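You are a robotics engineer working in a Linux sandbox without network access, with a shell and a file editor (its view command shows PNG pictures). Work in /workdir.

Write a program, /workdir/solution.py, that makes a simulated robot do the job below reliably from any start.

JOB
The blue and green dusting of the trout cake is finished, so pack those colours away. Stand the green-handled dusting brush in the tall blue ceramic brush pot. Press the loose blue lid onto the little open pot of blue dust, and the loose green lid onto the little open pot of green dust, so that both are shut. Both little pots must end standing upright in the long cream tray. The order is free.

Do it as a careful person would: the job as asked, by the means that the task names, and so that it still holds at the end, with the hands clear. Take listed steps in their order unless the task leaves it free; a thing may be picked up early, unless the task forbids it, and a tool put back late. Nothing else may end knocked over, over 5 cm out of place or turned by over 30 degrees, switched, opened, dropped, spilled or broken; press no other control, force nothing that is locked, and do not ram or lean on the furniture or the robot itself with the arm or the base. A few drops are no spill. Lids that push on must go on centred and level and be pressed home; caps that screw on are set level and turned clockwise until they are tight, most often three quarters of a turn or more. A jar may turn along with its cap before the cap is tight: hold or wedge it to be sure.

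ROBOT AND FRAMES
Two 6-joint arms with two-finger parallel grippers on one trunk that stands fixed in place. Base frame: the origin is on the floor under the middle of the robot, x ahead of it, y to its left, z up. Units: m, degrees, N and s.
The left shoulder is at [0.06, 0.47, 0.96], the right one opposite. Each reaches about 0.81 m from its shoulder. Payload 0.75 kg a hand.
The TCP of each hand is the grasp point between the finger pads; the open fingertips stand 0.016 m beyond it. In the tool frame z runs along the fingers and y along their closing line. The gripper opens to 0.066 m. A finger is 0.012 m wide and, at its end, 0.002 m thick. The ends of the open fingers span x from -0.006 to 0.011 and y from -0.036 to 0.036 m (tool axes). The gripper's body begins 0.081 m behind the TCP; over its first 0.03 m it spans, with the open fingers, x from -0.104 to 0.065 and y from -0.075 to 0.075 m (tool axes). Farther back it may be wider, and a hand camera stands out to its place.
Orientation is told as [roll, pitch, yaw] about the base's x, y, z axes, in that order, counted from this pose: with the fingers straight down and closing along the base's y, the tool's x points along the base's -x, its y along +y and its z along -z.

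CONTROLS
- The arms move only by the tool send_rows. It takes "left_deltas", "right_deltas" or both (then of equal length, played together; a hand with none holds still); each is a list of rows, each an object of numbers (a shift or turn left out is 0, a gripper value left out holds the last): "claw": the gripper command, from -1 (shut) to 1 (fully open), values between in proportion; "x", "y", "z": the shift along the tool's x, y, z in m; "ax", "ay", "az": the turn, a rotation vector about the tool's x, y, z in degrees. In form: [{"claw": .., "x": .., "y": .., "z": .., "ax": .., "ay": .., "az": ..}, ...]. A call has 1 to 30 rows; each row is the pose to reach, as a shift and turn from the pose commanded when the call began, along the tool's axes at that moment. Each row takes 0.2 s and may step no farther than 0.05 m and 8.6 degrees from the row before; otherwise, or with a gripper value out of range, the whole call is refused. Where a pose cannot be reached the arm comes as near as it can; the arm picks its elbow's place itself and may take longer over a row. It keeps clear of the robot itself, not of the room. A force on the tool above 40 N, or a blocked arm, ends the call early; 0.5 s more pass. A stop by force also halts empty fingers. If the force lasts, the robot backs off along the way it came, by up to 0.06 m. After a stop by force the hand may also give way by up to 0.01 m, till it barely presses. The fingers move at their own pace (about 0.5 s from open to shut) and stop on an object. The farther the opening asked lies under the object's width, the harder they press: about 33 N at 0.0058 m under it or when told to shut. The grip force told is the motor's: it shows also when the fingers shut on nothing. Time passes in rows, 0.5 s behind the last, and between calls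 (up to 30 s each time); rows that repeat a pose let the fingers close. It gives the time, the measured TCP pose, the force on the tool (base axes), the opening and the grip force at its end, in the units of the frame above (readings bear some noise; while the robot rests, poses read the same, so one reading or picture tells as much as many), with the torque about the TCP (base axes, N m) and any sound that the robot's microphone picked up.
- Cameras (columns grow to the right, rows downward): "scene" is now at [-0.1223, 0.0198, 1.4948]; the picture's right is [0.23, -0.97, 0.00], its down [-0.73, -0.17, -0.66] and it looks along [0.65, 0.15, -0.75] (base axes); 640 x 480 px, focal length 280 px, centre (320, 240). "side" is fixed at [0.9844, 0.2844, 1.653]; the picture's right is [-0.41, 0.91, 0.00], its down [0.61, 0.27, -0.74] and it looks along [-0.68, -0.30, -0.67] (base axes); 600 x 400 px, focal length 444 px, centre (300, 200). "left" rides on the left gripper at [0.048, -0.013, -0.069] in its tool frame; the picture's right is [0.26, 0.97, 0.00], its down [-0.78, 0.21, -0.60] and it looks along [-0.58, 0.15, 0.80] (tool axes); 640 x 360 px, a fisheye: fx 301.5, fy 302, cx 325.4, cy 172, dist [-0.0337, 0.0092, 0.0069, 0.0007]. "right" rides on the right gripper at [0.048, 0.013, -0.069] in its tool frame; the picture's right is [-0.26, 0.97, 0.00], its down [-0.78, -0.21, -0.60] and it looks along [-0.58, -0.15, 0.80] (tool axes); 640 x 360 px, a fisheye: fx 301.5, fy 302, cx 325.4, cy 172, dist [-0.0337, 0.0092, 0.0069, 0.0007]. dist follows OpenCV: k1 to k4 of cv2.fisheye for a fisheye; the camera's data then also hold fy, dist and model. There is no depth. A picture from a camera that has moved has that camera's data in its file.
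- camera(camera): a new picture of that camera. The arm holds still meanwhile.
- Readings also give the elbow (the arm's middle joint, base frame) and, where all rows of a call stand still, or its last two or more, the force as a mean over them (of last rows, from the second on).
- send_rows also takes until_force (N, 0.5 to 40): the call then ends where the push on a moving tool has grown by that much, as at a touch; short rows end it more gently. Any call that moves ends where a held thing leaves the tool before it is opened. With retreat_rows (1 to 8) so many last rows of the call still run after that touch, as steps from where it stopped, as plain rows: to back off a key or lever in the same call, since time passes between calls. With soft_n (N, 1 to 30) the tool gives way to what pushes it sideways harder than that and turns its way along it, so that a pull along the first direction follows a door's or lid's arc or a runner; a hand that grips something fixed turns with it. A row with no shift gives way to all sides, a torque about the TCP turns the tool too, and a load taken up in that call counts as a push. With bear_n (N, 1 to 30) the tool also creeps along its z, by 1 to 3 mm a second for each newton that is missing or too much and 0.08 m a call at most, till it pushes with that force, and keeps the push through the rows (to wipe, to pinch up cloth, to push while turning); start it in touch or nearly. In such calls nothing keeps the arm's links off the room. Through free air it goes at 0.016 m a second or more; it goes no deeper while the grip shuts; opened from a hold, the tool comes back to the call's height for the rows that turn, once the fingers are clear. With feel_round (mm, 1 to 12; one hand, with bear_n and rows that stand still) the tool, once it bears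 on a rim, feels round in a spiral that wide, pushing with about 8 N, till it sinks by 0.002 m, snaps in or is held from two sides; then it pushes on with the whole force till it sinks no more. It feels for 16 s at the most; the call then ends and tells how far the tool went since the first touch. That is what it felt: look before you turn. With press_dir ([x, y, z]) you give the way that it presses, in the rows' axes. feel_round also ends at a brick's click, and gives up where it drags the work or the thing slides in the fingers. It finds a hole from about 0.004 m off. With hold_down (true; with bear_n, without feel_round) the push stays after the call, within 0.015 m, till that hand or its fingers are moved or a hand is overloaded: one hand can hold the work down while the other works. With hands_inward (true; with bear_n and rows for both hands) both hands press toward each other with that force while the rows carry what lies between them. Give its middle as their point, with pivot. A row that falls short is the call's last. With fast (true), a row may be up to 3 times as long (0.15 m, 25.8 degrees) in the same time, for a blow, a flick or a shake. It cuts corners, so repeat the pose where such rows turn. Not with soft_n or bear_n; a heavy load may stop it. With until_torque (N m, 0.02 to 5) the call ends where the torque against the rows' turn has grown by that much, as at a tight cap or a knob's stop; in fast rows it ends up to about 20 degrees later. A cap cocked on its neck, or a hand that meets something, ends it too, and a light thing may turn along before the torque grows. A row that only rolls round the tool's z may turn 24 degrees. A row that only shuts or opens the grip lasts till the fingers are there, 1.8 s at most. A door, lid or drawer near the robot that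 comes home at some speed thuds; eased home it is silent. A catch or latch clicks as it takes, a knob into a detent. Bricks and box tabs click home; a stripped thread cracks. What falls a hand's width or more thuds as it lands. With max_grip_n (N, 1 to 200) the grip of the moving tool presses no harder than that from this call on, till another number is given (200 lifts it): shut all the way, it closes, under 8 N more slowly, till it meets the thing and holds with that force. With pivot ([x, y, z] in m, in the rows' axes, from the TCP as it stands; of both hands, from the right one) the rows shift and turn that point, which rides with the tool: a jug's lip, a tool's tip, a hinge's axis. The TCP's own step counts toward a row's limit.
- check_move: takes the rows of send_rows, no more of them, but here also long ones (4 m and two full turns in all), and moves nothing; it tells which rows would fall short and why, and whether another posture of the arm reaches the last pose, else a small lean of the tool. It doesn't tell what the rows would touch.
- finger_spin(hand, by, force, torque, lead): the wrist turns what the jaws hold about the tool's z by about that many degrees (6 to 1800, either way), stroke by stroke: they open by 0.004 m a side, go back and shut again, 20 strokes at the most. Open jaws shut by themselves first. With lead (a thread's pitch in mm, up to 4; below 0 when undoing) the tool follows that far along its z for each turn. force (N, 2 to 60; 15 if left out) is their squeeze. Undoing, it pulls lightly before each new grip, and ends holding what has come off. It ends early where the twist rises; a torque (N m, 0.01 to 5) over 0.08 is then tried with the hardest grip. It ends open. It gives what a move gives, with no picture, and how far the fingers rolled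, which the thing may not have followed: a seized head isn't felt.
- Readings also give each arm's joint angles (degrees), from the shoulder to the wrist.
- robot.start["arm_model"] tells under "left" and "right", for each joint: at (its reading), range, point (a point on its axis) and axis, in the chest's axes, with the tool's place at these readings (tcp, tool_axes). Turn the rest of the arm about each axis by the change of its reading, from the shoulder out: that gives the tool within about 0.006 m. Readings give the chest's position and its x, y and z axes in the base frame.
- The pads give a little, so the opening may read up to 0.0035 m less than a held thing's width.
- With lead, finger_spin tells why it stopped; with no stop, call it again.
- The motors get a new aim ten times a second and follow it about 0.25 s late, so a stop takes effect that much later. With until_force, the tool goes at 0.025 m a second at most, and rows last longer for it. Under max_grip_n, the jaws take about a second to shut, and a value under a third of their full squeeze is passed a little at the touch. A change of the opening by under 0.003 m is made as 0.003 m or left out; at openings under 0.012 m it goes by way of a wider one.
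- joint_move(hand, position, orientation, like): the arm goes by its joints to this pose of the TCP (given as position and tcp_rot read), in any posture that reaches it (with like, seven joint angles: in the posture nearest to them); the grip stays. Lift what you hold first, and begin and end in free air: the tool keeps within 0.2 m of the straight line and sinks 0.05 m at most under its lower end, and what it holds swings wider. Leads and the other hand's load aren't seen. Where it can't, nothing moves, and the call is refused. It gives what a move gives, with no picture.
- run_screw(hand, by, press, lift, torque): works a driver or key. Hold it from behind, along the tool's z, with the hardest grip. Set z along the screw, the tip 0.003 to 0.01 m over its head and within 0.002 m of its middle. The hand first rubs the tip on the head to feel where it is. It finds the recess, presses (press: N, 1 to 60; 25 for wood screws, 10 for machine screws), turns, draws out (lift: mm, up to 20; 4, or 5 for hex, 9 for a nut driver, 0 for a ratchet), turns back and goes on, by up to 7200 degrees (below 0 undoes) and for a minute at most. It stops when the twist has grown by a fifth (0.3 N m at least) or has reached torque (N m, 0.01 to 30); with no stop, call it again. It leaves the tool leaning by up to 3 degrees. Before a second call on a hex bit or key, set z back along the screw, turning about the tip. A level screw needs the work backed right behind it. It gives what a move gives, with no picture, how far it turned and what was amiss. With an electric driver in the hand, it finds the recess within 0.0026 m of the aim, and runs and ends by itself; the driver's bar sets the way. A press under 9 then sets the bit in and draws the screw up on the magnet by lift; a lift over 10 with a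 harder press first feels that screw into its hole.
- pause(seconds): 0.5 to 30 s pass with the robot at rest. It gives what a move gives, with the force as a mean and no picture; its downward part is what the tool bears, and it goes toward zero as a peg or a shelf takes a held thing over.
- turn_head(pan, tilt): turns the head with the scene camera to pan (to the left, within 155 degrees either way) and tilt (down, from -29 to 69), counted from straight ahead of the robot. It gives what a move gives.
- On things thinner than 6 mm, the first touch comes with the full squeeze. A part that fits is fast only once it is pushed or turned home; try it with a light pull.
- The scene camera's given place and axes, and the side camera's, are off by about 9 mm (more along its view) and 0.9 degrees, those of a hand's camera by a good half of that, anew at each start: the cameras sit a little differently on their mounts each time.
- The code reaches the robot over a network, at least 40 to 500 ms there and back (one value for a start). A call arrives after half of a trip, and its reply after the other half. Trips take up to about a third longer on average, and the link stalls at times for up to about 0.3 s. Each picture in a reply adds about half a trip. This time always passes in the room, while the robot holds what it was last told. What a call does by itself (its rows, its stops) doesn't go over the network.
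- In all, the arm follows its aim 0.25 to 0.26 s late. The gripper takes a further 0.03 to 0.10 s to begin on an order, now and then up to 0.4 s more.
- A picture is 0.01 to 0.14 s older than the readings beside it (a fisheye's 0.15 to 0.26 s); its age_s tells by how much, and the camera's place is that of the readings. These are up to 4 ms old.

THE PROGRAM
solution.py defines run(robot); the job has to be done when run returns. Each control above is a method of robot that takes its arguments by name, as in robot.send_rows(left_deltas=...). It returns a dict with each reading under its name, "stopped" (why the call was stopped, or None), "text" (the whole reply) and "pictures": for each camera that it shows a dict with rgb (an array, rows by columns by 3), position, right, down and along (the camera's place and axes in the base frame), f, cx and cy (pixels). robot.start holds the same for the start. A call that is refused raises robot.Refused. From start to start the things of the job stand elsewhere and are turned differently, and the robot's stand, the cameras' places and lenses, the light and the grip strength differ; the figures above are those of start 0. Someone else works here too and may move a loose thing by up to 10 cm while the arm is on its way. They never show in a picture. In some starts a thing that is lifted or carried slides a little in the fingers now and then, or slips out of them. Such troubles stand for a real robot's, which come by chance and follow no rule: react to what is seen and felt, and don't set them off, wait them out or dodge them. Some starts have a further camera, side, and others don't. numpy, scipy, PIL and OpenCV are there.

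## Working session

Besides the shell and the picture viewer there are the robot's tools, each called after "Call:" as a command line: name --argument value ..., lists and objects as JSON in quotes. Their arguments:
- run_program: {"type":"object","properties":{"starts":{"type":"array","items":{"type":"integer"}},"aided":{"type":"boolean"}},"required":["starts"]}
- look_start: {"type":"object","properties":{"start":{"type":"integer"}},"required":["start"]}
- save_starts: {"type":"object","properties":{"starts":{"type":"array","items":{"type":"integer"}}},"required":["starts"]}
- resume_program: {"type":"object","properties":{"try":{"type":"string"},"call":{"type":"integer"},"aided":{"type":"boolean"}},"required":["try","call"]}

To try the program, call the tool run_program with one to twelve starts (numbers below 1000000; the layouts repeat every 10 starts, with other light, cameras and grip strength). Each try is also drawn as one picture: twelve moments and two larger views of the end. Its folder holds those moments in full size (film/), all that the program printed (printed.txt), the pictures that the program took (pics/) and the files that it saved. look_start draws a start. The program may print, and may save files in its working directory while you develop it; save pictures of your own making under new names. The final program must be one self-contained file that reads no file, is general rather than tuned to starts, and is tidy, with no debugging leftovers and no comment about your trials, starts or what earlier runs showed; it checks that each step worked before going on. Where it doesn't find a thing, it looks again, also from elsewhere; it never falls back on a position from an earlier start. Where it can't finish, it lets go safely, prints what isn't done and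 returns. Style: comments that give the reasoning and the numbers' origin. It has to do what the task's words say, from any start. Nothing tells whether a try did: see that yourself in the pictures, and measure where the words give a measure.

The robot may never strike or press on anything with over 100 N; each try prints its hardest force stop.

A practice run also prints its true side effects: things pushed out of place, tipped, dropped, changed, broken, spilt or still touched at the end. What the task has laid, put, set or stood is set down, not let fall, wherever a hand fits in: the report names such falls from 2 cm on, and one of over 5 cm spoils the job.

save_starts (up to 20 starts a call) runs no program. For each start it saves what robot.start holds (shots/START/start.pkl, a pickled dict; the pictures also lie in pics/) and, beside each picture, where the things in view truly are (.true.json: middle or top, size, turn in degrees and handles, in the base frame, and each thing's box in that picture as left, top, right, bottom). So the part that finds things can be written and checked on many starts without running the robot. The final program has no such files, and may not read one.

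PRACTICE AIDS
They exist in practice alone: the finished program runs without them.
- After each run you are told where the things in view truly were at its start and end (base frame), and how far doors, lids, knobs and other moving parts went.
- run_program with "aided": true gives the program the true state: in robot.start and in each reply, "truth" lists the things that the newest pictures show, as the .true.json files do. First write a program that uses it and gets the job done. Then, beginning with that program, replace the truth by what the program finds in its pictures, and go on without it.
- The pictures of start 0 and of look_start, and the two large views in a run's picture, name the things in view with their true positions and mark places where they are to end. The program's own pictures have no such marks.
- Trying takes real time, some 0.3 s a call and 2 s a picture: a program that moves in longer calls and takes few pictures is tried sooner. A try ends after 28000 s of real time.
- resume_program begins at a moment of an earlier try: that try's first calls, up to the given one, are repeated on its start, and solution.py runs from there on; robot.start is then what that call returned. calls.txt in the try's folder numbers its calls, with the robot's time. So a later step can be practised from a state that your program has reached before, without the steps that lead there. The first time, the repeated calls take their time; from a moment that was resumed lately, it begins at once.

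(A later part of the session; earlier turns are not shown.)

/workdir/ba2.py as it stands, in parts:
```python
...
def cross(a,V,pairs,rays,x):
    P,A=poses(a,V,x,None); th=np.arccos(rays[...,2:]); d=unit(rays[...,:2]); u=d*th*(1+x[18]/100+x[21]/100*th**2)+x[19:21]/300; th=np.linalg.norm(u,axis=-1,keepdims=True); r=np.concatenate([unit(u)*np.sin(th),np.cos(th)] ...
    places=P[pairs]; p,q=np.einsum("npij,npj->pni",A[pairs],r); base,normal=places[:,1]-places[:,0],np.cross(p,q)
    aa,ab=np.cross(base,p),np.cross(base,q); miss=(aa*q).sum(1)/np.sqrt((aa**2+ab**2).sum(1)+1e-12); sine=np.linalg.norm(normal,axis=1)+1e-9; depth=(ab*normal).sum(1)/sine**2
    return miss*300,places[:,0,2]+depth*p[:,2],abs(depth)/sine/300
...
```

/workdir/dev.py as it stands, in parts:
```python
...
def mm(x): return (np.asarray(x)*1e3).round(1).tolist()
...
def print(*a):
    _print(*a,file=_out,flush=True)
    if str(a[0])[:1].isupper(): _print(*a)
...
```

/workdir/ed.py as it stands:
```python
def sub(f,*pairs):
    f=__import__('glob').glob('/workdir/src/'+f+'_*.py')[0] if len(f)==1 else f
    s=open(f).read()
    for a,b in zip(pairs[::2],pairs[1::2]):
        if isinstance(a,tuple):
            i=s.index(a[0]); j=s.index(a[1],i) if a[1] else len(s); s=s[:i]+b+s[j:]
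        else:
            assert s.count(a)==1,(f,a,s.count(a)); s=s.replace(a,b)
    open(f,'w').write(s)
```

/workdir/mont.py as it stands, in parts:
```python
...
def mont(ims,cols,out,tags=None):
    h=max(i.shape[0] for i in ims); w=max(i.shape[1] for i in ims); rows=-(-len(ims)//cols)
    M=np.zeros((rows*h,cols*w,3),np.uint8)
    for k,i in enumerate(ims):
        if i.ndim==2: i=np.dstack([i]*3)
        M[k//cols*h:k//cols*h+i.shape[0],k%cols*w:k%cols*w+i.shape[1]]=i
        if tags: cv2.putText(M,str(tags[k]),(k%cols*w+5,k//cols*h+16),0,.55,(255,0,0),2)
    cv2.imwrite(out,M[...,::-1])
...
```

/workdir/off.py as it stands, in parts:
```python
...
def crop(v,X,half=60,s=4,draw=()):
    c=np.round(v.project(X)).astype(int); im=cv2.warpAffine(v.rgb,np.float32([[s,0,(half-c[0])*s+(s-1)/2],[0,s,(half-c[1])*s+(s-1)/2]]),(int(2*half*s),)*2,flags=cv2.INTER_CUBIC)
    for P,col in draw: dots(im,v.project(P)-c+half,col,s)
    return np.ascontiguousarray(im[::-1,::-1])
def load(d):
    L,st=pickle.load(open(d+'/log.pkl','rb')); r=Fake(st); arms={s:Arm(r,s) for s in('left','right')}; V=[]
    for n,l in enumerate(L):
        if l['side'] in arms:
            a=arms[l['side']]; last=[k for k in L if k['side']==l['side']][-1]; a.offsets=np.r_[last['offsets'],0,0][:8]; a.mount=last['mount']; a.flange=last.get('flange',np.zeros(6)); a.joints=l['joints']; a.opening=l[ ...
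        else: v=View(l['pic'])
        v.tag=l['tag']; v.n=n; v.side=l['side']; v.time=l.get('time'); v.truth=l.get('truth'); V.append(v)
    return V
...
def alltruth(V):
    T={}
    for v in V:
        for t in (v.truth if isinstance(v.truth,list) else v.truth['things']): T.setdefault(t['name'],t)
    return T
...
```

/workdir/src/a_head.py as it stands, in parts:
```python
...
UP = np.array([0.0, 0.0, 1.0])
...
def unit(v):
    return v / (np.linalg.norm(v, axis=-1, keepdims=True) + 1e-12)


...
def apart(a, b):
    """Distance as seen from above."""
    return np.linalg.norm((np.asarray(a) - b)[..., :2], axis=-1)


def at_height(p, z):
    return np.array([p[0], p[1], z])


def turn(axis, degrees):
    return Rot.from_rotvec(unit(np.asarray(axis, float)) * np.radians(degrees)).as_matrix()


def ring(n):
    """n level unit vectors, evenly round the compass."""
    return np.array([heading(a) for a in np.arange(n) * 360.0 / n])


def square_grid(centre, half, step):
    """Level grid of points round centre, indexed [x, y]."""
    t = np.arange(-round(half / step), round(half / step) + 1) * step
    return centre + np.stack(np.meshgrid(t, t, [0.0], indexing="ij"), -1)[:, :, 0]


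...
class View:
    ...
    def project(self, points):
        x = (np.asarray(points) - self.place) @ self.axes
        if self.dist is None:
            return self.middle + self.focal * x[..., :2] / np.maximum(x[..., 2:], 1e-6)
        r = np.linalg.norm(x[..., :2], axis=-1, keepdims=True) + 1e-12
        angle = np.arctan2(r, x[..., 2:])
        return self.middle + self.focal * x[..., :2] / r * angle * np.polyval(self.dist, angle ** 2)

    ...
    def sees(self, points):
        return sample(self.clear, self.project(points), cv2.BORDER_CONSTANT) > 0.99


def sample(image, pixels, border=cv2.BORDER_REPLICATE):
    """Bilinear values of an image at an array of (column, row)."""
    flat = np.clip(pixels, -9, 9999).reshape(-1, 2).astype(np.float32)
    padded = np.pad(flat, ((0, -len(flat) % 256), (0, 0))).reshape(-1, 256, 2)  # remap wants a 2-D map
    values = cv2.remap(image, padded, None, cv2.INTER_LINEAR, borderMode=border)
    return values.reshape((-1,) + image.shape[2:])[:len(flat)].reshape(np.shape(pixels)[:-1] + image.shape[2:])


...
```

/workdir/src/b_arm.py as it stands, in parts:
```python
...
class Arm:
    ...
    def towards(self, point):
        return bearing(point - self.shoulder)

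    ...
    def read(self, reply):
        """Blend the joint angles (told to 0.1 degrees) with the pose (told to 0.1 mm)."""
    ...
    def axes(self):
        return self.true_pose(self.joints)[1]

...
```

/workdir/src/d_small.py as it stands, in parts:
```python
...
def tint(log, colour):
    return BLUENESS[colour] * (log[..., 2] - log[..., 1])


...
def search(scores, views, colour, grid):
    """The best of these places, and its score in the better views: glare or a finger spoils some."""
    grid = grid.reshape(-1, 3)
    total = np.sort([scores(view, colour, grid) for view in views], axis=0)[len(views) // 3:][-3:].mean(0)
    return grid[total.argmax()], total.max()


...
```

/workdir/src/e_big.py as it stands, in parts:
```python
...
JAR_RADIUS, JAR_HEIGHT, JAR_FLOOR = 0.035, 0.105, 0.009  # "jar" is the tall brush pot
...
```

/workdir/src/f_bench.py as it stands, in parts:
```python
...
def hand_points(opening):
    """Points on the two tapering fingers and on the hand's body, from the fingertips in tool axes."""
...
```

View /workdir/pics/m.png

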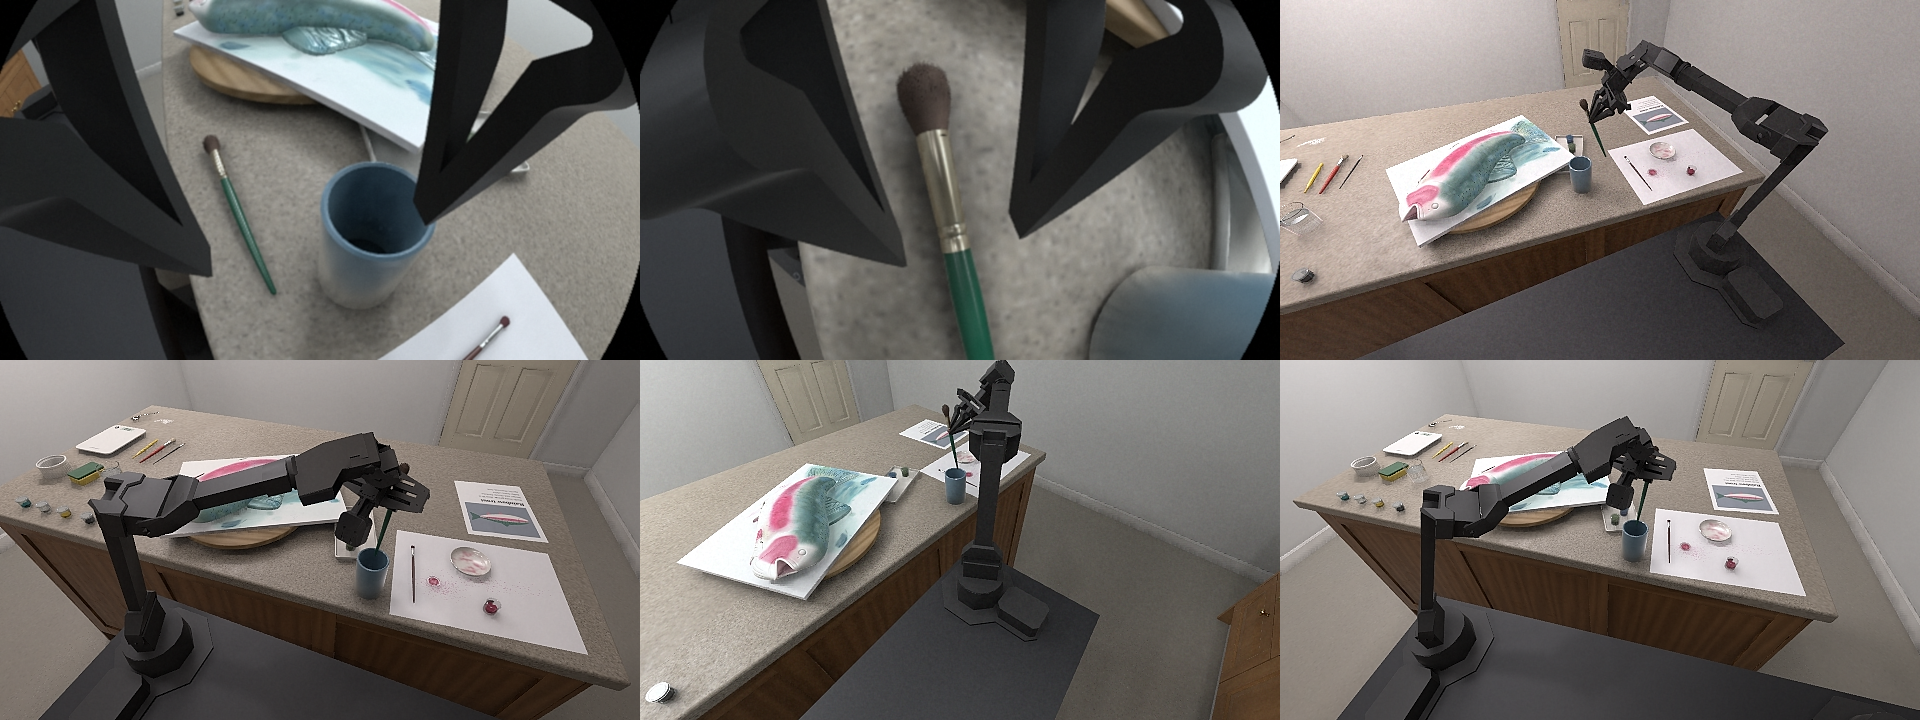

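```bash
cd /workdir && cat > v1.py <<'E'
from h1 import *
ims=[]
for s,j in ((28,0),(28,1),(24,0),(29,0)):
    V=load(f'runs/020_start{s}'); v=[v for v in V[3:] if v.side=='scene'][j]; h=V[v.n-1]
    box=np.array([[x,y,z] for x in(-.024,.024) for y in(-.024,.024) for z in np.arange(0,-.061,-.01)])
    body=h.tip+hand_points(h.opening)@h.tool.T
    ims.append(crop(v,h.tip-h.tool[:,2]*.11,62,4,[(body,(255,0,0)),(h.place+box@h.axes.T,(0,255,0))])[::-1,::-1])
ims=[(255*(i/255.)**.6).astype(np.uint8) for i in ims]
mont(ims,4,'pics/m.png')
E
python3 v1.py
```

```text
(no output)
```

View /workdir/pics/m.png

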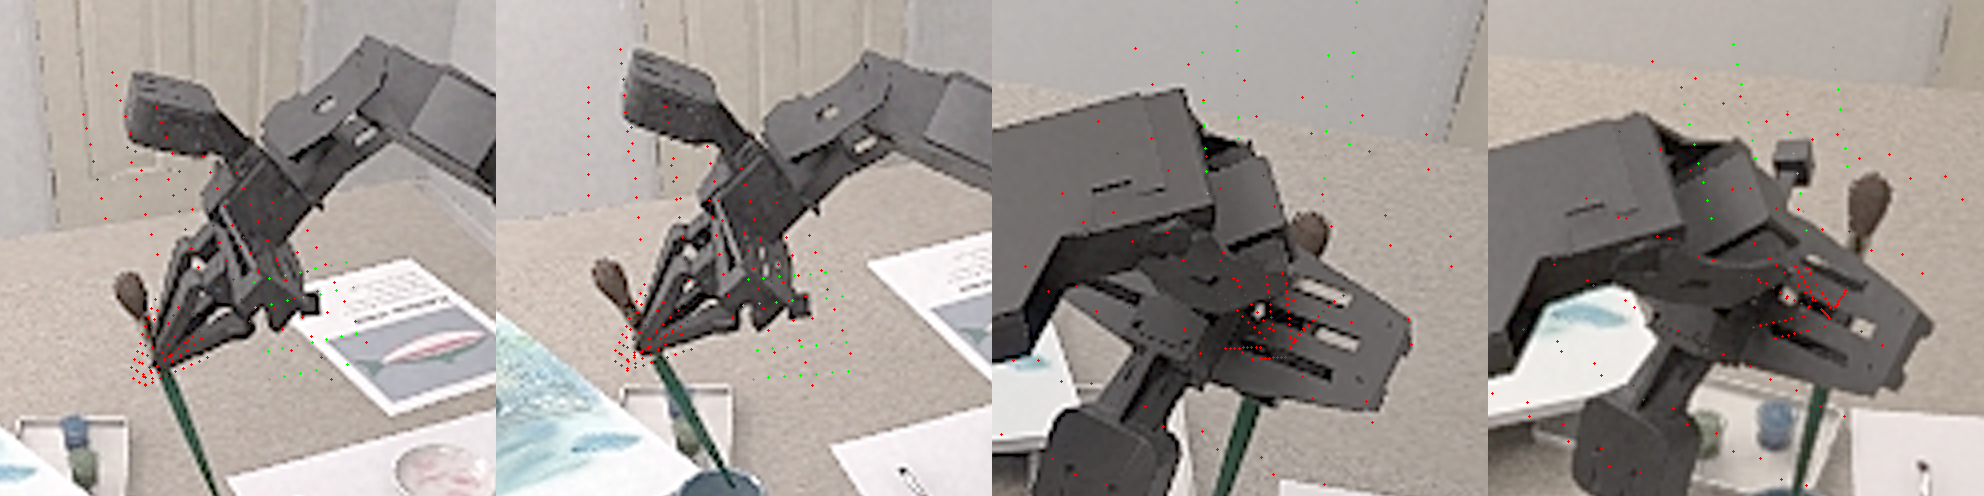

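```bash
cd /workdir && grep -h -e '^jar' -e 'head jar' runs/019*/dev.txt runs/020*/dev.txt | sed 's/\[.*\]//; s/view.*//' | tr '\n' ' ' | sed 's/head/\nhead/g; s/ jar//g'; echo; cat > v1.py <<'E'
from h1 import *
ims=[]
for s in (25,27,22):
    d=f'runs/020_start{s}'; V=load(d); txt=open(d+'/dev.txt').read(); m=re.findall(r'\njar (\[.*?\]) \S+ view (\d+)',txt)[1]; f=np.array(eval(m[0]))/1e3; n=int(m[1])
    hj=np.array(eval(re.search(r'head jar (\[.*?\])',txt).group(1)))/1e3
    ims.append(crop(V[0],hj+UP*.05,30,5)[::-1,::-1])
    for v in V[n:n+3]:
        ims.append(crop(v,f+UP*.06,75,2,[(f+UP*.105+ring(16)*.035,(255,0,0))]))
        w=np.median(v.log[v.clear>0],0); j=sample(v.log,v.project(f+UP*.08+unit((v.place-f)*[1,1,0])*.035)); print(s,'median b-r,b-g',(w[2]-w[:2]).round(2),'jar',(j[2]-j[:2]).round(2),j.round(1))
mont(ims,6,'pics/m.png')
E
python3 v1.py
```

```text
head  0.38  0.89   0.59   0.5  
head  0.34  0.82   0.73   0.46  
head  0.38  0.88   0.77   0.58  
head  0.31  0.73   0.69   0.53  
head  0.37  0.87   0.78   0.56  
head  0.49  0.7   0.63   0.62   0.51  
head  0.38  0.4   0.22   0.24   0.23  
head  0.3  0.79   0.57   0.51  
head  0.39  0.78   0.47   0.5   0.47  
head  0.38  0.87   0.74   0.37   0.72   0.57  
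head  0.22  0.49   0.36   0.32  
25 median b-r,b-g [-0.19 -0.08] jar [0.14 0.04] [4.9 5.  5.1]
25 median b-r,b-g [-0.25 -0.12] jar [0.1  0.04] [4.8 4.8 4.9]
25 median b-r,b-g [-0.25 -0.12] jar [0.13 0.05] [4.4 4.5 4.5]
27 median b-r,b-g [-0.12 -0.07] jar [0.23 0.08] [4.9 5.1 5.1]
27 median b-r,b-g [-0.15 -0.08] jar [0.18 0.06] [4.8 4.9 5. ]
27 median b-r,b-g [-0.11 -0.05] jar [0.18 0.06] [4.4 4.6 4.6]
22 median b-r,b-g [-0.08 -0.05] jar [0.3 0.1] [4.8 5.  5.1]
22 median b-r,b-g [-0.07 -0.04] jar [0.23 0.09] [4.4 4.6 4.7]
22 median b-r,b-g [-0.08 -0.03] jar [0.18 0.06] [4.3 4.5 4.5]
```

View /workdir/pics/m.png

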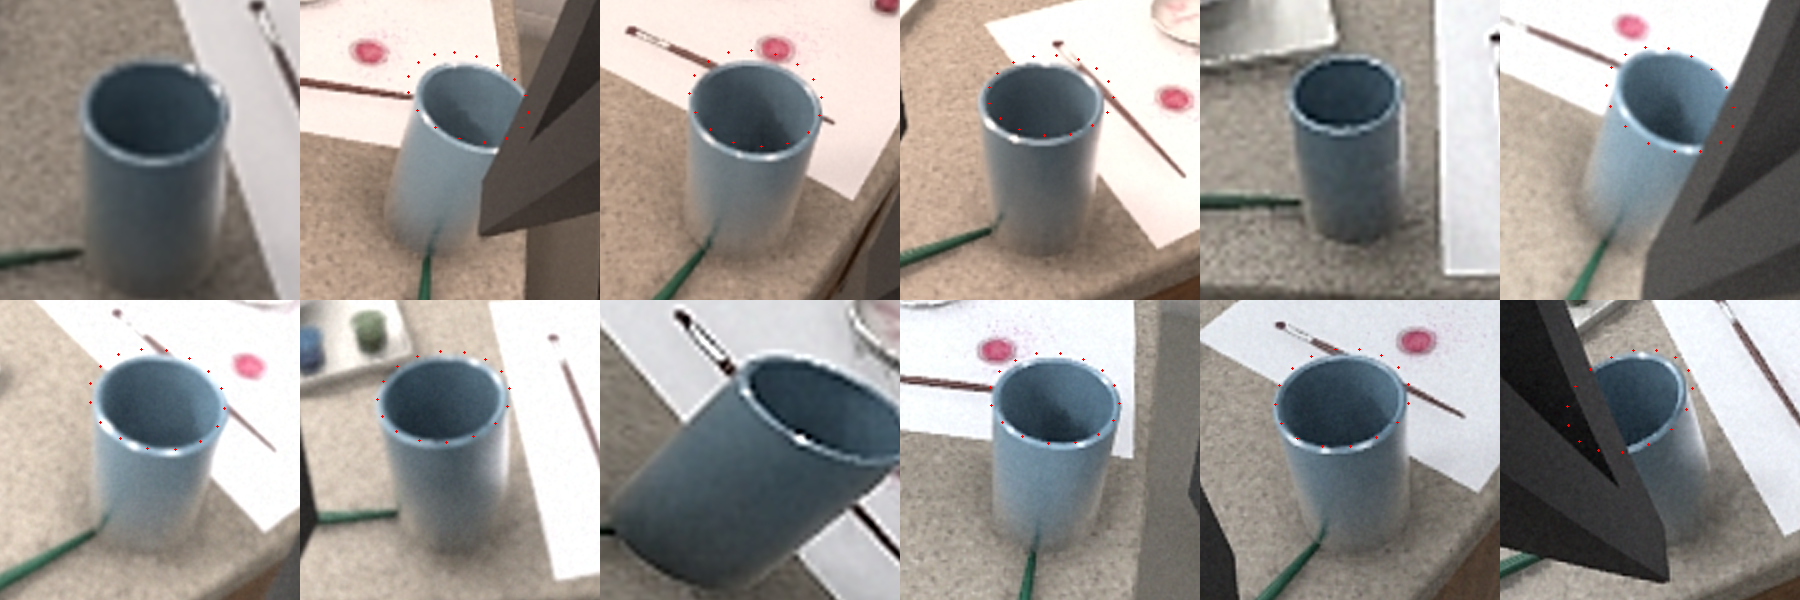

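```bash
cd /workdir && python3 - <<'E'
from ed import sub
sub('e',("def jar_scores","def find_brush"),
'''def jar_scores(view, _, feet):
    """How much (0 to 1) the upper half of a cylinder over each foot point is bluer than what is round it.

    Both flanks and the far rim must show. Differences are used, since a colour cast can turn its blue grey.
    """
    away = unit((feet - view.place) * [1, 1, 0])[..., None, None, :]
    angles = np.radians([[-100] * 4, [-45, -15, 15, 45], [100] * 4])[..., None]
    flank = [0.06, 0.075, 0.09, 0.1]
    middles = feet[..., None, None, :] + UP * np.array([flank, [JAR_HEIGHT - 0.001] * 4, flank])[..., None]
    spokes = JAR_RADIUS * (away * np.cos(angles) + np.cross(UP, away) * np.sin(angles))
    core, inside, outside = (sample(view.log, view.project(middles + spokes * share)) for share in (0.3, 0.84, 1.12))
    edge = np.clip((inside - outside) @ [-1, 0, 1] / 0.3, 0, 1).mean(-1).min(-1)
    hue = np.clip(tint(core - outside, "blue") / 0.08, 0, 1).mean((-1, -2))  # the trout is teal, not blue
    return edge * hue * view.sees(feet + UP * 0.08)


''')
E
cat > j1.py <<'E'
from h3 import *
def two(views,grid):
    grid=grid.reshape(-1,3); f,q=search(jar_scores,views,None,grid); _,q2=search(jar_scores,views,None,grid[apart(grid,f)>.05]); f,q3=search(jar_scores,views,None,square_grid(f,.008,.001)); return f,np.round([q,q3,q2],2).tolist()
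for d in sorted(glob.glob('runs/019_*')+glob.glob('runs/020_*')):
    V=load(d); txt=open(d+'/dev.txt').read(); top=float(re.search(r'top (\S+)',txt).group(1)); a=V[3].arm; T=alltruth(V[3:21]); t=np.array(T['brush pot']['centre'])
    g=np.array(eval(re.search(r'fit the green open pot (\[.*?\])',txt).group(1)))/1e3; W=turn(UP,a.towards(g)-a.towards(np.array(T['green dust pot']['centre']))); tj=a.shoulder+W@(t-a.shoulder)
    reach=square_grid(np.array([0,0,.9]),1.1,.006).reshape(-1,3); reach=reach[abs(reach[:,0]-.53)<.3]
    h,q=two(V[:3],reach); out=['head',mm(h-t)[:2],q]
    for v in [v for v in V[3:] if v.side=='scene'][:1]: f,q=two([v],square_grid(h,.15,.005)); out+=['hov',mm(f-h)[:2],q]
    for n in [int(x) for x in re.findall(r'\njar .* view (\d+)',txt)[1:]][::-1][:2]:
        f,q=two(V[n:n+3],square_grid(at_height(t,top),.3,.005)); out+=[mm((f-tj)@turn(UP,a.towards(f)))[:2],q]
    print(d[-2:],*out)
E
python3 j1.py
```

```text
20 head [-5.0, -11.0] [0.77, 0.8, 0.07] hov [4.0, 0.0] [0.76, 0.79, 0.07] [6.0, 3.4] [0.51, 0.54, 0.05] [5.8, 4.8] [0.67, 0.7, 0.06]
21 head [6.0, 12.0] [0.42, 0.45, 0.05] hov [4.0, -2.0] [0.58, 0.7, 0.11] [1.4, 1.6] [0.68, 0.7, 0.07] [2.8, 3.0] [0.83, 0.84, 0.07]
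22 head [24.0, -2.0] [0.4, 0.45, 0.12] hov [16.0, -12.0] [0.6, 0.65, 0.15] [-2.1, -0.6] [0.54, 0.6, 0.07] [-3.3, 2.3] [0.72, 0.72, 0.07]
23 head [0.0, 5.0] [0.73, 0.76, 0.08] hov [-6.0, -3.0] [0.46, 0.57, 0.05] [-1.7, 3.5] [0.58, 0.6, 0.07] [-3.7, 2.5] [0.74, 0.76, 0.06]
22 head [24.0, -2.0] [0.39, 0.45, 0.11] hov [17.0, -13.0] [0.62, 0.65, 0.16] [-2.7, 0.1] [0.51, 0.56, 0.09] [-3.3, 2.3] [0.75, 0.75, 0.1]
24 head [-7.0, 8.0] [0.67, 0.77, 0.07] hov [3.0, 0.0] [0.76, 0.78, 0.06] [4.0, -0.1] [0.41, 0.46, 0.08] [-2.0, 1.8] [0.74, 0.76, 0.08]
25 head [-8.0, -2.0] [0.5, 0.59, 0.06] [-3.6, 0.9] [0.52, 0.56, 0.1] [-1.4, 0.7] [0.64, 0.67, 0.09]
26 head [10.0, -16.0] [0.45, 0.5, 0.05] hov [13.0, 9.0] [0.66, 0.76, 0.13] [1.6, 2.0] [0.63, 0.65, 0.06] [1.6, 4.8] [0.69, 0.79, 0.06]
27 head [-14.0, -13.0] [0.62, 0.68, 0.07] [5.9, 6.2] [0.66, 0.77, 0.06] [5.9, 6.2] [0.67, 0.77, 0.06]
28 head [19.0, -2.0] [0.56, 0.61, 0.07] hov [17.0, 67.0] [0.57, 0.64, 0.07] [69.7, 50.5] [0.54, 0.64, 0.05] [71.1, 50.6] [0.72, 0.77, 0.07]
29 head [4.0, -10.0] [0.53, 0.58, 0.08] hov [-1.0, 1.0] [0.68, 0.78, 0.11] [-2.3, 2.2] [0.57, 0.59, 0.07] [-1.8, 3.0] [0.64, 0.73, 0.07]
```

```bash
cd /workdir && cat mk && wc -l src/*.py dev.py && cat src/a_head.py src/b_arm.py
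```

```text
#!/bin/bash
# ./mk [exp.py] : dev build ; ./mk final : clean build (drops lines that end in #dev)
cd /workdir
if [ "$1" = final ]; then cat src/*.py | grep -v '#dev$' > solution.py; else cat src/*.py $1 dev.py > solution.py; fi
python3 -m py_compile solution.py && wc -l solution.py
  136 src/a_head.py
  271 src/b_arm.py
  157 src/c_calib.py
  111 src/d_small.py
  130 src/e_big.py
  246 src/f_bench.py
  393 src/g_job.py
   40 dev.py
 1484 total
"""Pack away the blue and green cake dust: lids on, pots into the tray, brush into its pot."""
import collections
import copy
import itertools

import cv2
import numpy as np
from scipy import ndimage
from scipy.optimize import least_squares
from scipy.spatial.transform import Rotation as Rot

UP = np.array([0.0, 0.0, 1.0])
TOP_GUESS = 0.90          # a kitchen worktop's height; the hand's camera measures it properly


class Trouble(Exception):
    """A step did not work out; the caller looks again and decides what to do."""


def unit(v):
    return v / (np.linalg.norm(v, axis=-1, keepdims=True) + 1e-12)


def heading(degrees):
    return np.array([np.cos(np.radians(degrees)), np.sin(np.radians(degrees)), 0.0])


def bearing(v):
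    return np.degrees(np.arctan2(v[1], v[0]))


def wrapped(degrees, period=360):
    return (degrees + period / 2) % period - period / 2


def apart(a, b):
    """Distance as seen from above."""
    return np.linalg.norm((np.asarray(a) - b)[..., :2], axis=-1)


def at_height(p, z):
    return np.array([p[0], p[1], z])


def turn(axis, degrees):
    return Rot.from_rotvec(unit(np.asarray(axis, float)) * np.radians(degrees)).as_matrix()


def ring(n):
    """n level unit vectors, evenly round the compass."""
    return np.array([heading(a) for a in np.arange(n) * 360.0 / n])


def square_grid(centre, half, step):
    """Level grid of points round centre, indexed [x, y]."""
    t = np.arange(-round(half / step), round(half / step) + 1) * step
    return centre + np.stack(np.meshgrid(t, t, [0.0], indexing="ij"), -1)[:, :, 0]


def tamed(residuals):
    """Residuals (in sigmas) whose pull fades beyond about two sigmas, so outliers do no harm."""
    return residuals / np.sqrt(1 + residuals ** 2 / 4)


FINGERS_DOWN = np.diag([-1.0, 1.0, -1.0])


def hand_axes(yaw, lean):
    """Tool axes with a level closing line and the fingers leaning forward, towards yaw."""
    return turn(UP, yaw) @ turn([0, 1, 0], -lean) @ FINGERS_DOWN


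# ---------------------------------------------------------------------------- pictures

class View:
    """A picture with the place and the axes (columns: right, down, along) of its camera."""

    def __init__(self, picture):
        self.rgb = np.asarray(picture["rgb"])
        self.focal = np.array([picture["f"], picture.get("fy", picture["f"])])
        self.middle = np.array([picture["cx"], picture["cy"]])
        self.dist = np.r_[picture["dist"][::-1], 1.0] if picture.get("model") == "fisheye" else None
        self.place = np.array(picture["position"], float)
        self.axes = Rot.from_matrix(np.transpose([picture[k] for k in ("right", "down", "along")])).as_matrix()
        self.clear = np.ones(self.rgb.shape[:2], np.float32)  # 0 where the hand hides the room
        self.joints = self.opening = None
        # Logarithms make contrasts and colour differences independent of the exposure.
        self.log = np.log(cv2.GaussianBlur(self.rgb.astype(np.float32), (0, 0), 0.7) + 8)

    def project(self, points):
        x = (np.asarray(points) - self.place) @ self.axes
        if self.dist is None:
            return self.middle + self.focal * x[..., :2] / np.maximum(x[..., 2:], 1e-6)
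        r = np.linalg.norm(x[..., :2], axis=-1, keepdims=True) + 1e-12
        angle = np.arctan2(r, x[..., 2:])
        return self.middle + self.focal * x[..., :2] / r * angle * np.polyval(self.dist, angle ** 2)

    def own_rays(self, pixels):
        """Unit rays through pixels, in the camera's axes."""
        x = (np.asarray(pixels, float) - self.middle) / self.focal
        r = np.linalg.norm(x, axis=-1, keepdims=True) + 1e-12
        angle = np.arctan(r)
        if self.dist is not None:
            for _ in range(8):
                angle = r / np.polyval(self.dist, angle ** 2)
        return np.concatenate([x / r * np.sin(angle), np.cos(angle)], -1)

    def rays(self, pixels):
        return self.own_rays(pixels) @ self.axes.T

    def on_level(self, pixels, z):
        d = self.rays(pixels)
        return self.place + d * (z - self.place[2]) / np.minimum(d[..., 2:], -1e-3)

    def sees(self, points):
        return sample(self.clear, self.project(points), cv2.BORDER_CONSTANT) > 0.99


def sample(image, pixels, border=cv2.BORDER_REPLICATE):
    """Bilinear values of an image at an array of (column, row)."""
    flat = np.clip(pixels, -9, 9999).reshape(-1, 2).astype(np.float32)
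    padded = np.pad(flat, ((0, -len(flat) % 256), (0, 0))).reshape(-1, 256, 2)  # remap wants a 2-D map
    values = cv2.remap(image, padded, None, cv2.INTER_LINEAR, borderMode=border)
    return values.reshape((-1,) + image.shape[2:])[:len(flat)].reshape(np.shape(pixels)[:-1] + image.shape[2:])


def rising_edges(image, pixels, normals, reach):
    """Where, within reach px along each normal, the image rises most; and by how much in 2 px."""
    t = np.arange(-reach - 1, reach + 1.01, 0.25)
    profile = sample(image, pixels[:, None] + normals[:, None] * t[:, None])
    rise, t = profile[:, 8:] - profile[:, :-8], t[4:-4]
    most = rise.max(1, keepdims=True)
    weight = np.clip(rise - most / 2, 0, None) * (abs(t - t[rise.argmax(1), None]) < 2)
    return pixels + normals * (weight @ t / (weight.sum(1) + 1e-9))[:, None], most[:, 0]


# ---------------------------------------------------------------------------- the arm

MOVING = [0, 1, 3, 4, 5, 6]             # the third of the seven joints that are read is locked
SHOULDER, ELBOW = 1, 2
OPEN = 0.066
TIP = np.array([0.0065, 0.0, 0.0163])   # from the TCP to the fingers' corner that is lowest when they lean
WRIST_TO_TIP = 0.216
# A nearly straight arm turns joint friction into a force reading close to the 40 N stop.
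LEAST_ELBOW = np.radians(40)
STIFFNESS = np.array([200, 265, 420, 60, 75, 60])  # N m a radian, from how far each motor yields


def shares(steps, radians):
    """Parts of a way, in at least so many steps of at most 6 degrees, slowing towards its end."""
    count = int(max(steps, np.degrees(radians) / 6)) + 1
    return np.r_[np.arange(1, count), count - 0.4, count - 0.1, count] / count


def poised(axes):
    """The axes with which to wait over a pose: tilted by 3 degrees.

    Small corrections stick and slip by millimetres. From there every joint has some way
    to slide, and one steady descent ends within half a millimetre.
    """
    return turn(np.cross(axes[:, 1], UP) - axes[:, 1], 3.2) @ axes


class Arm:
    """Drives the fingertips to true poses, in spite of joint offsets, sag and friction."""

    def __init__(self, robot, side):
        self.robot, self.side = robot, side
        model = robot.start["arm_model"][side]
        chest = np.array(robot.start["chest position"])
        self.home = np.radians(model["at"])[MOVING]
        self.limits = np.radians(model["range"])[MOVING] + np.radians([3, -3])
        self.limits[ELBOW, 0] = LEAST_ELBOW
        self.pivots = np.array(model["point"])[MOVING] + chest
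        self.hinges = unit(np.array(model["axis"])[MOVING])
        self.home_tcp = np.array(model["tcp"]) + chest
        self.home_axes = Rot.from_matrix(np.transpose(model["tool_axes"])).as_matrix()
        self.shoulder = self.pivots[SHOULDER]
        self.offsets = np.zeros(8)      # true joint angles minus the read ones; the hand's tilts on the wrist
        self.mount = np.zeros(6)        # the camera's shift (mm) and turn (degrees) on its mount
        self.learnt = np.zeros((2, 6))  # corrections to lead(), for falling and rising angles
        self.ways = np.ones(6, int)     # 1 where a joint's angle last rose, 0 where it fell
        self.snapped = False
        self.read(robot.start)
        self.aim = self.joints.copy()
        self.aim_known = False

    # Kinematics

    def chain(self, joints):
        """TCP, tool axes and the TCP's Jacobian at these joint angles."""
        axes, shift, pivots, hinges = np.eye(3), np.zeros(3), [], []
        turns = Rot.from_rotvec(self.hinges * (joints - self.home)[:, None]).as_matrix()
        for pivot, hinge, rotation in zip(self.pivots, self.hinges, turns):
            pivots.append(axes @ pivot + shift)
            hinges.append(axes @ hinge)
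            shift = shift + axes @ (pivot - rotation @ pivot)
            axes = axes @ rotation
        tcp = axes @ self.home_tcp + shift
        return tcp, axes @ self.home_axes, np.c_[np.cross(hinges, tcp - np.array(pivots)), hinges].T

    def true_pose(self, joints):
        """The same for the fingertips, where they truly are at these readings."""
        tcp, axes, jacobian = self.chain(joints + self.offsets[:6])
        jacobian[:3] += np.cross(jacobian[3:].T, axes @ TIP).T
        return tcp + axes @ TIP, axes @ Rot.from_rotvec([*self.offsets[6:], 0]).as_matrix(), jacobian

    def solve(self, tip, axes, near=None):
        """Readings that put the fingertips at this pose, or None if it is out of reach."""
        if np.linalg.norm(tip - axes[:, 2] * WRIST_TO_TIP - self.shoulder) > 0.6:  # both links: 0.606 m
            return None
        if near is None:
            # Elbow up and wrist bent down, facing the goal.
            swing = np.radians(self.towards(tip) - self.towards(self.home_tcp)) * self.hinges[0, 2]
            roll = wrapped(bearing(axes[:, 1]) - 90 - self.towards(tip))
            near = np.r_[self.home[0] + swing, np.radians([15, 80, 0, 70, roll])]
        joints = near.copy()
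        for _ in range(40):
            at, at_axes, jacobian = self.true_pose(joints)
            miss = np.r_[tip - at, Rot.from_matrix(axes @ at_axes.T).as_rotvec()]
            if abs(miss).max() < 1e-5:
                inside = np.all((joints > self.limits[:, 0]) & (joints < self.limits[:, 1]))
                return joints if inside and joints[4] > np.radians(12) else None  # straight wrist: singular
            step = np.linalg.solve(jacobian.T @ jacobian + 1e-6 * np.eye(6), jacobian.T @ miss)
            joints += step * min(1.0, 0.5 / abs(step).max())
        return None

    def towards(self, point):
        return bearing(point - self.shoulder)

    def raised(self, joints, height):
        """The hand works at the shoulder's height, so that joint alone lifts it, and always can."""
        return joints - np.eye(6)[SHOULDER] * height / apart(self.chain(joints)[0], self.shoulder)

    def swing(self, start, goal, step):
        """Joint angles on the direct way between two postures."""
        length = np.linalg.norm(self.chain(goal)[0] - self.chain(start)[0])
        return [start + (goal - start) * share for share in shares(length / step, abs(goal - start).max())]

    # Readings

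    def read(self, reply):
        """Blend the joint angles (told to 0.1 degrees) with the pose (told to 0.1 mm)."""
        told = {key[len(self.side) + 1:]: value for key, value in reply.items() if key.startswith(self.side + "_")}
        joints = np.radians(told["joint angles"])[MOVING]
        tcp, axes, jacobian = self.chain(joints)
        read_axes = Rot.from_euler("xyz", told["tcp_rot"], degrees=True).as_matrix() @ FINGERS_DOWN
        miss = np.r_[told["position"] - tcp, Rot.from_matrix(read_axes @ axes.T).as_rotvec()]
        weight = np.repeat([np.radians(0.1) / 0.0003, 1.0], 3)
        self.joints = joints + np.linalg.lstsq(np.r_[jacobian * weight[:, None], np.eye(6)],
                                               np.r_[miss * weight, np.zeros(6)], rcond=None)[0]
        self.opening = told["gripper_width"]
        self.force = np.array(told.get("mean force", told["force"]))
        self.reply = reply
        self.snapped |= "snap" in reply.get("text", "")

    @property
    def tip(self):
        return self.true_pose(self.joints)[0]

    @property
    def axes(self):
        return self.true_pose(self.joints)[1]

    # Moving

    def lead(self, joints, ways):
        """How far each motor's aim must lie from an angle for the joint to slide just up to it.

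        The degrees are aim minus reading at rest, for either way of turning. The shoulder's
        grow with the lever (m) of the hand's weight, which acts 0.13 m behind the TCP.
        """
        tcp, axes, _ = self.chain(joints)
        lever = apart(tcp - 0.13 * axes[:, 2], self.shoulder)
        table = np.radians([[-0.12, -0.05 - 5.1 * lever, -0.93, -0.2, -0.35, -0.2],
                            [0.17, 0.25 - 0.9 * lever, 0.05, 0.2, 0.25, 0.2]])
        return (table + self.learnt)[ways, np.arange(6)]

    def send(self, aims, **options):
        """Play motor aims as rows, split where a step would pass a row's 0.05 m or 8.6 degrees."""
        steps = []
        for aim in aims:
            last = steps[-1] if steps else self.aim
            (a, a_axes, _), (b, b_axes, _) = self.chain(last), self.chain(aim)
            angle = np.degrees(Rot.from_matrix(a_axes.T @ b_axes).magnitude())
            steps += list(np.linspace(last, aim, int(max(np.linalg.norm(b - a) / 0.04, angle / 7.5)) + 2)[1:])
        for first in range(0, len(steps), 30):
            tcp, axes, _ = self.chain(self.aim)
            rows = []
            for aim in steps[first:first + 30]:
                to, to_axes, _ = self.chain(aim)
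                delta = np.r_[(to - tcp) @ axes, Rot.from_matrix(axes.T @ to_axes).as_rotvec(degrees=True)]
                rows.append(dict(zip(("x", "y", "z", "ax", "ay", "az"), delta.tolist())))
            self.read(self.robot.send_rows(**{self.side + "_deltas": rows}, **options))
            self.aim = aim
            if self.reply["stopped"]:
                self.lose_aim()
                raise Trouble(f"the {self.side} arm was stopped: {self.reply['stopped']}")

    def lose_aim(self):
        """The robot has changed its aim by itself; guess it until it can be set again."""
        self.aim, self.aim_known = self.joints.copy(), False

    def set_aim(self):
        """Rows are relative to an aim that is never told; joint_move sets it outright (free air only)."""
        aim = self.joints + (self.lead(self.joints, 0) + self.lead(self.joints, 1)) / 2
        tcp, axes, _ = self.chain(aim)
        angles = Rot.from_matrix(axes @ FINGERS_DOWN).as_euler("xyz", degrees=True)
        try:
            self.read(self.robot.joint_move(hand=self.side, position=tcp.tolist(), orientation=angles.tolist(),
                                            like=np.insert(np.degrees(aim), 2, 0.0).tolist()))
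        except self.robot.Refused:
            return
        self.aim, self.aim_known = aim, not self.reply["stopped"]

    def follow(self, path, learn):
        """Run through joint angles, each motor leading in the way that its joint has to turn."""
        aims, anchor, aim, start = [], self.joints.copy(), self.aim, self.joints
        for joints in path:
            moves = abs(joints - anchor) > np.radians(0.03)
            self.ways = np.where(moves, joints > anchor, self.ways)
            anchor = np.where(moves, joints, anchor)
            aim = np.where(moves, joints + self.lead(joints, self.ways), aim)
            aims.append(aim)
        self.send(aims + [aim] * 2)  # the hand's pictures are 0.25 s old, so it must have rested that long
        # Joints stick and slip by some tenths of a degree, so only part of each miss is learnt.
        turned = abs(anchor - start) > np.radians(0.1)
        miss = np.clip(anchor - self.joints, -0.015, 0.015)
        self.learnt[self.ways, np.arange(6)] += 0.35 * miss * turned * (learn and self.aim_known)
        self.learnt = np.clip(self.learnt, -0.018, 0.018)

    def line(self, tip, axes, step):
        """Joint angles along the straight way to a pose; None if out of reach."""
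        joints = self.joints
        at, at_axes, _ = self.true_pose(joints)
        swing = Rot.from_matrix(axes @ at_axes.T).as_rotvec()
        path = []
        for share in shares(np.linalg.norm(tip - at) / step, np.linalg.norm(swing)):
            joints = self.solve(at + (tip - at) * share, Rot.from_rotvec(swing * share).as_matrix() @ at_axes, joints)
            if joints is None:
                return None
            path.append(joints)
        return path

    def move(self, tip, axes, step=0.02, learn=True):
        """Go to a pose: in a straight line, or by the joints where the line leaves the arm's reach."""
        path = self.line(tip, axes, step)
        if path is None:
            goal = self.solve(tip, axes)
            if goal is None:
                raise Trouble(f"{np.round(tip, 3)} is out of the {self.side} arm's reach")
            path = self.swing(self.joints, goal, step)
        self.follow(path, learn)

    def descend(self, tip, axes, beyond=0.0):
        """The arm is soft (about 1 N a mm), so an aim some mm beyond a surface makes a light touch."""
        self.move(tip - UP * beyond, axes, 0.005, learn=not beyond)

    def touch_down(self, tip, axes):
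        """Descend to a pose and on, until the hand stays farther behind its aim than friction explains."""
        for beyond in (0.003, 0.0055, 0.008, 0.0105):
            self.descend(tip, axes, beyond)
            print('   touch', mm(self.tip - tip), mm(beyond)) #dev
            if self.tip[2] - tip[2] + beyond > 0.0024:
                return
        raise Trouble("there is no surface where one was seen")

    def push(self, joints, newtons):
        """Push straight down from these joint angles: each motor takes just its share of the load."""
        slack = (self.lead(joints, 0) + self.lead(joints, 1)) / 2
        slack[SHOULDER] = self.lead(joints, 1)[SHOULDER]
        aim = joints + slack - self.true_pose(joints)[2][2] * newtons / STIFFNESS
        self.send(list(np.linspace(self.aim, aim, 6)[1:]) + [aim] * 2)

    def grip(self, opening, force=200):
        row = {"claw": float(np.clip(2 * opening / OPEN - 1, -1, 1))}
        self.read(self.robot.send_rows(**{self.side + "_deltas": [row] * 3}, max_grip_n=force))

    # The hand's camera

    def camera_on_tool(self, mount):
        """The camera's axes and place in the tool frame: as the data sheet has them, plus mount."""
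        s = 1 if self.side == "left" else -1
        told = [[0.256 * s, 0.9667, 0.0], [-0.7757, 0.2054 * s, -0.5967], [-0.5769, 0.1527 * s, 0.8024]]
        axes = Rot.from_rotvec(mount[3:], degrees=True) * Rot.from_matrix(np.transpose(told))
        return axes.as_matrix(), np.array([0.0474, -0.01285 * s, -0.0688]) + mount[:3] / 1000

    def locate(self, view):
        """Give a picture the camera's pose at the joint readings that go with it."""
        tip, axes, _ = self.true_pose(view.joints)
        camera_axes, place = self.camera_on_tool(self.mount)
        view.axes, view.place = axes @ camera_axes, tip + axes @ (place - TIP)
        return view

    def carried(self, view):
        """An earlier picture as if it were taken now, which is true of what the hand holds."""
        view = copy.copy(view)
        view.joints = self.joints
        return self.locate(view)

    def look(self):
        view = View(self.robot.camera(camera=self.side)["pictures"][self.side])
        view.joints, view.opening = self.joints, self.opening
        mask_fingers(self, view)
        return self.locate(view)
```

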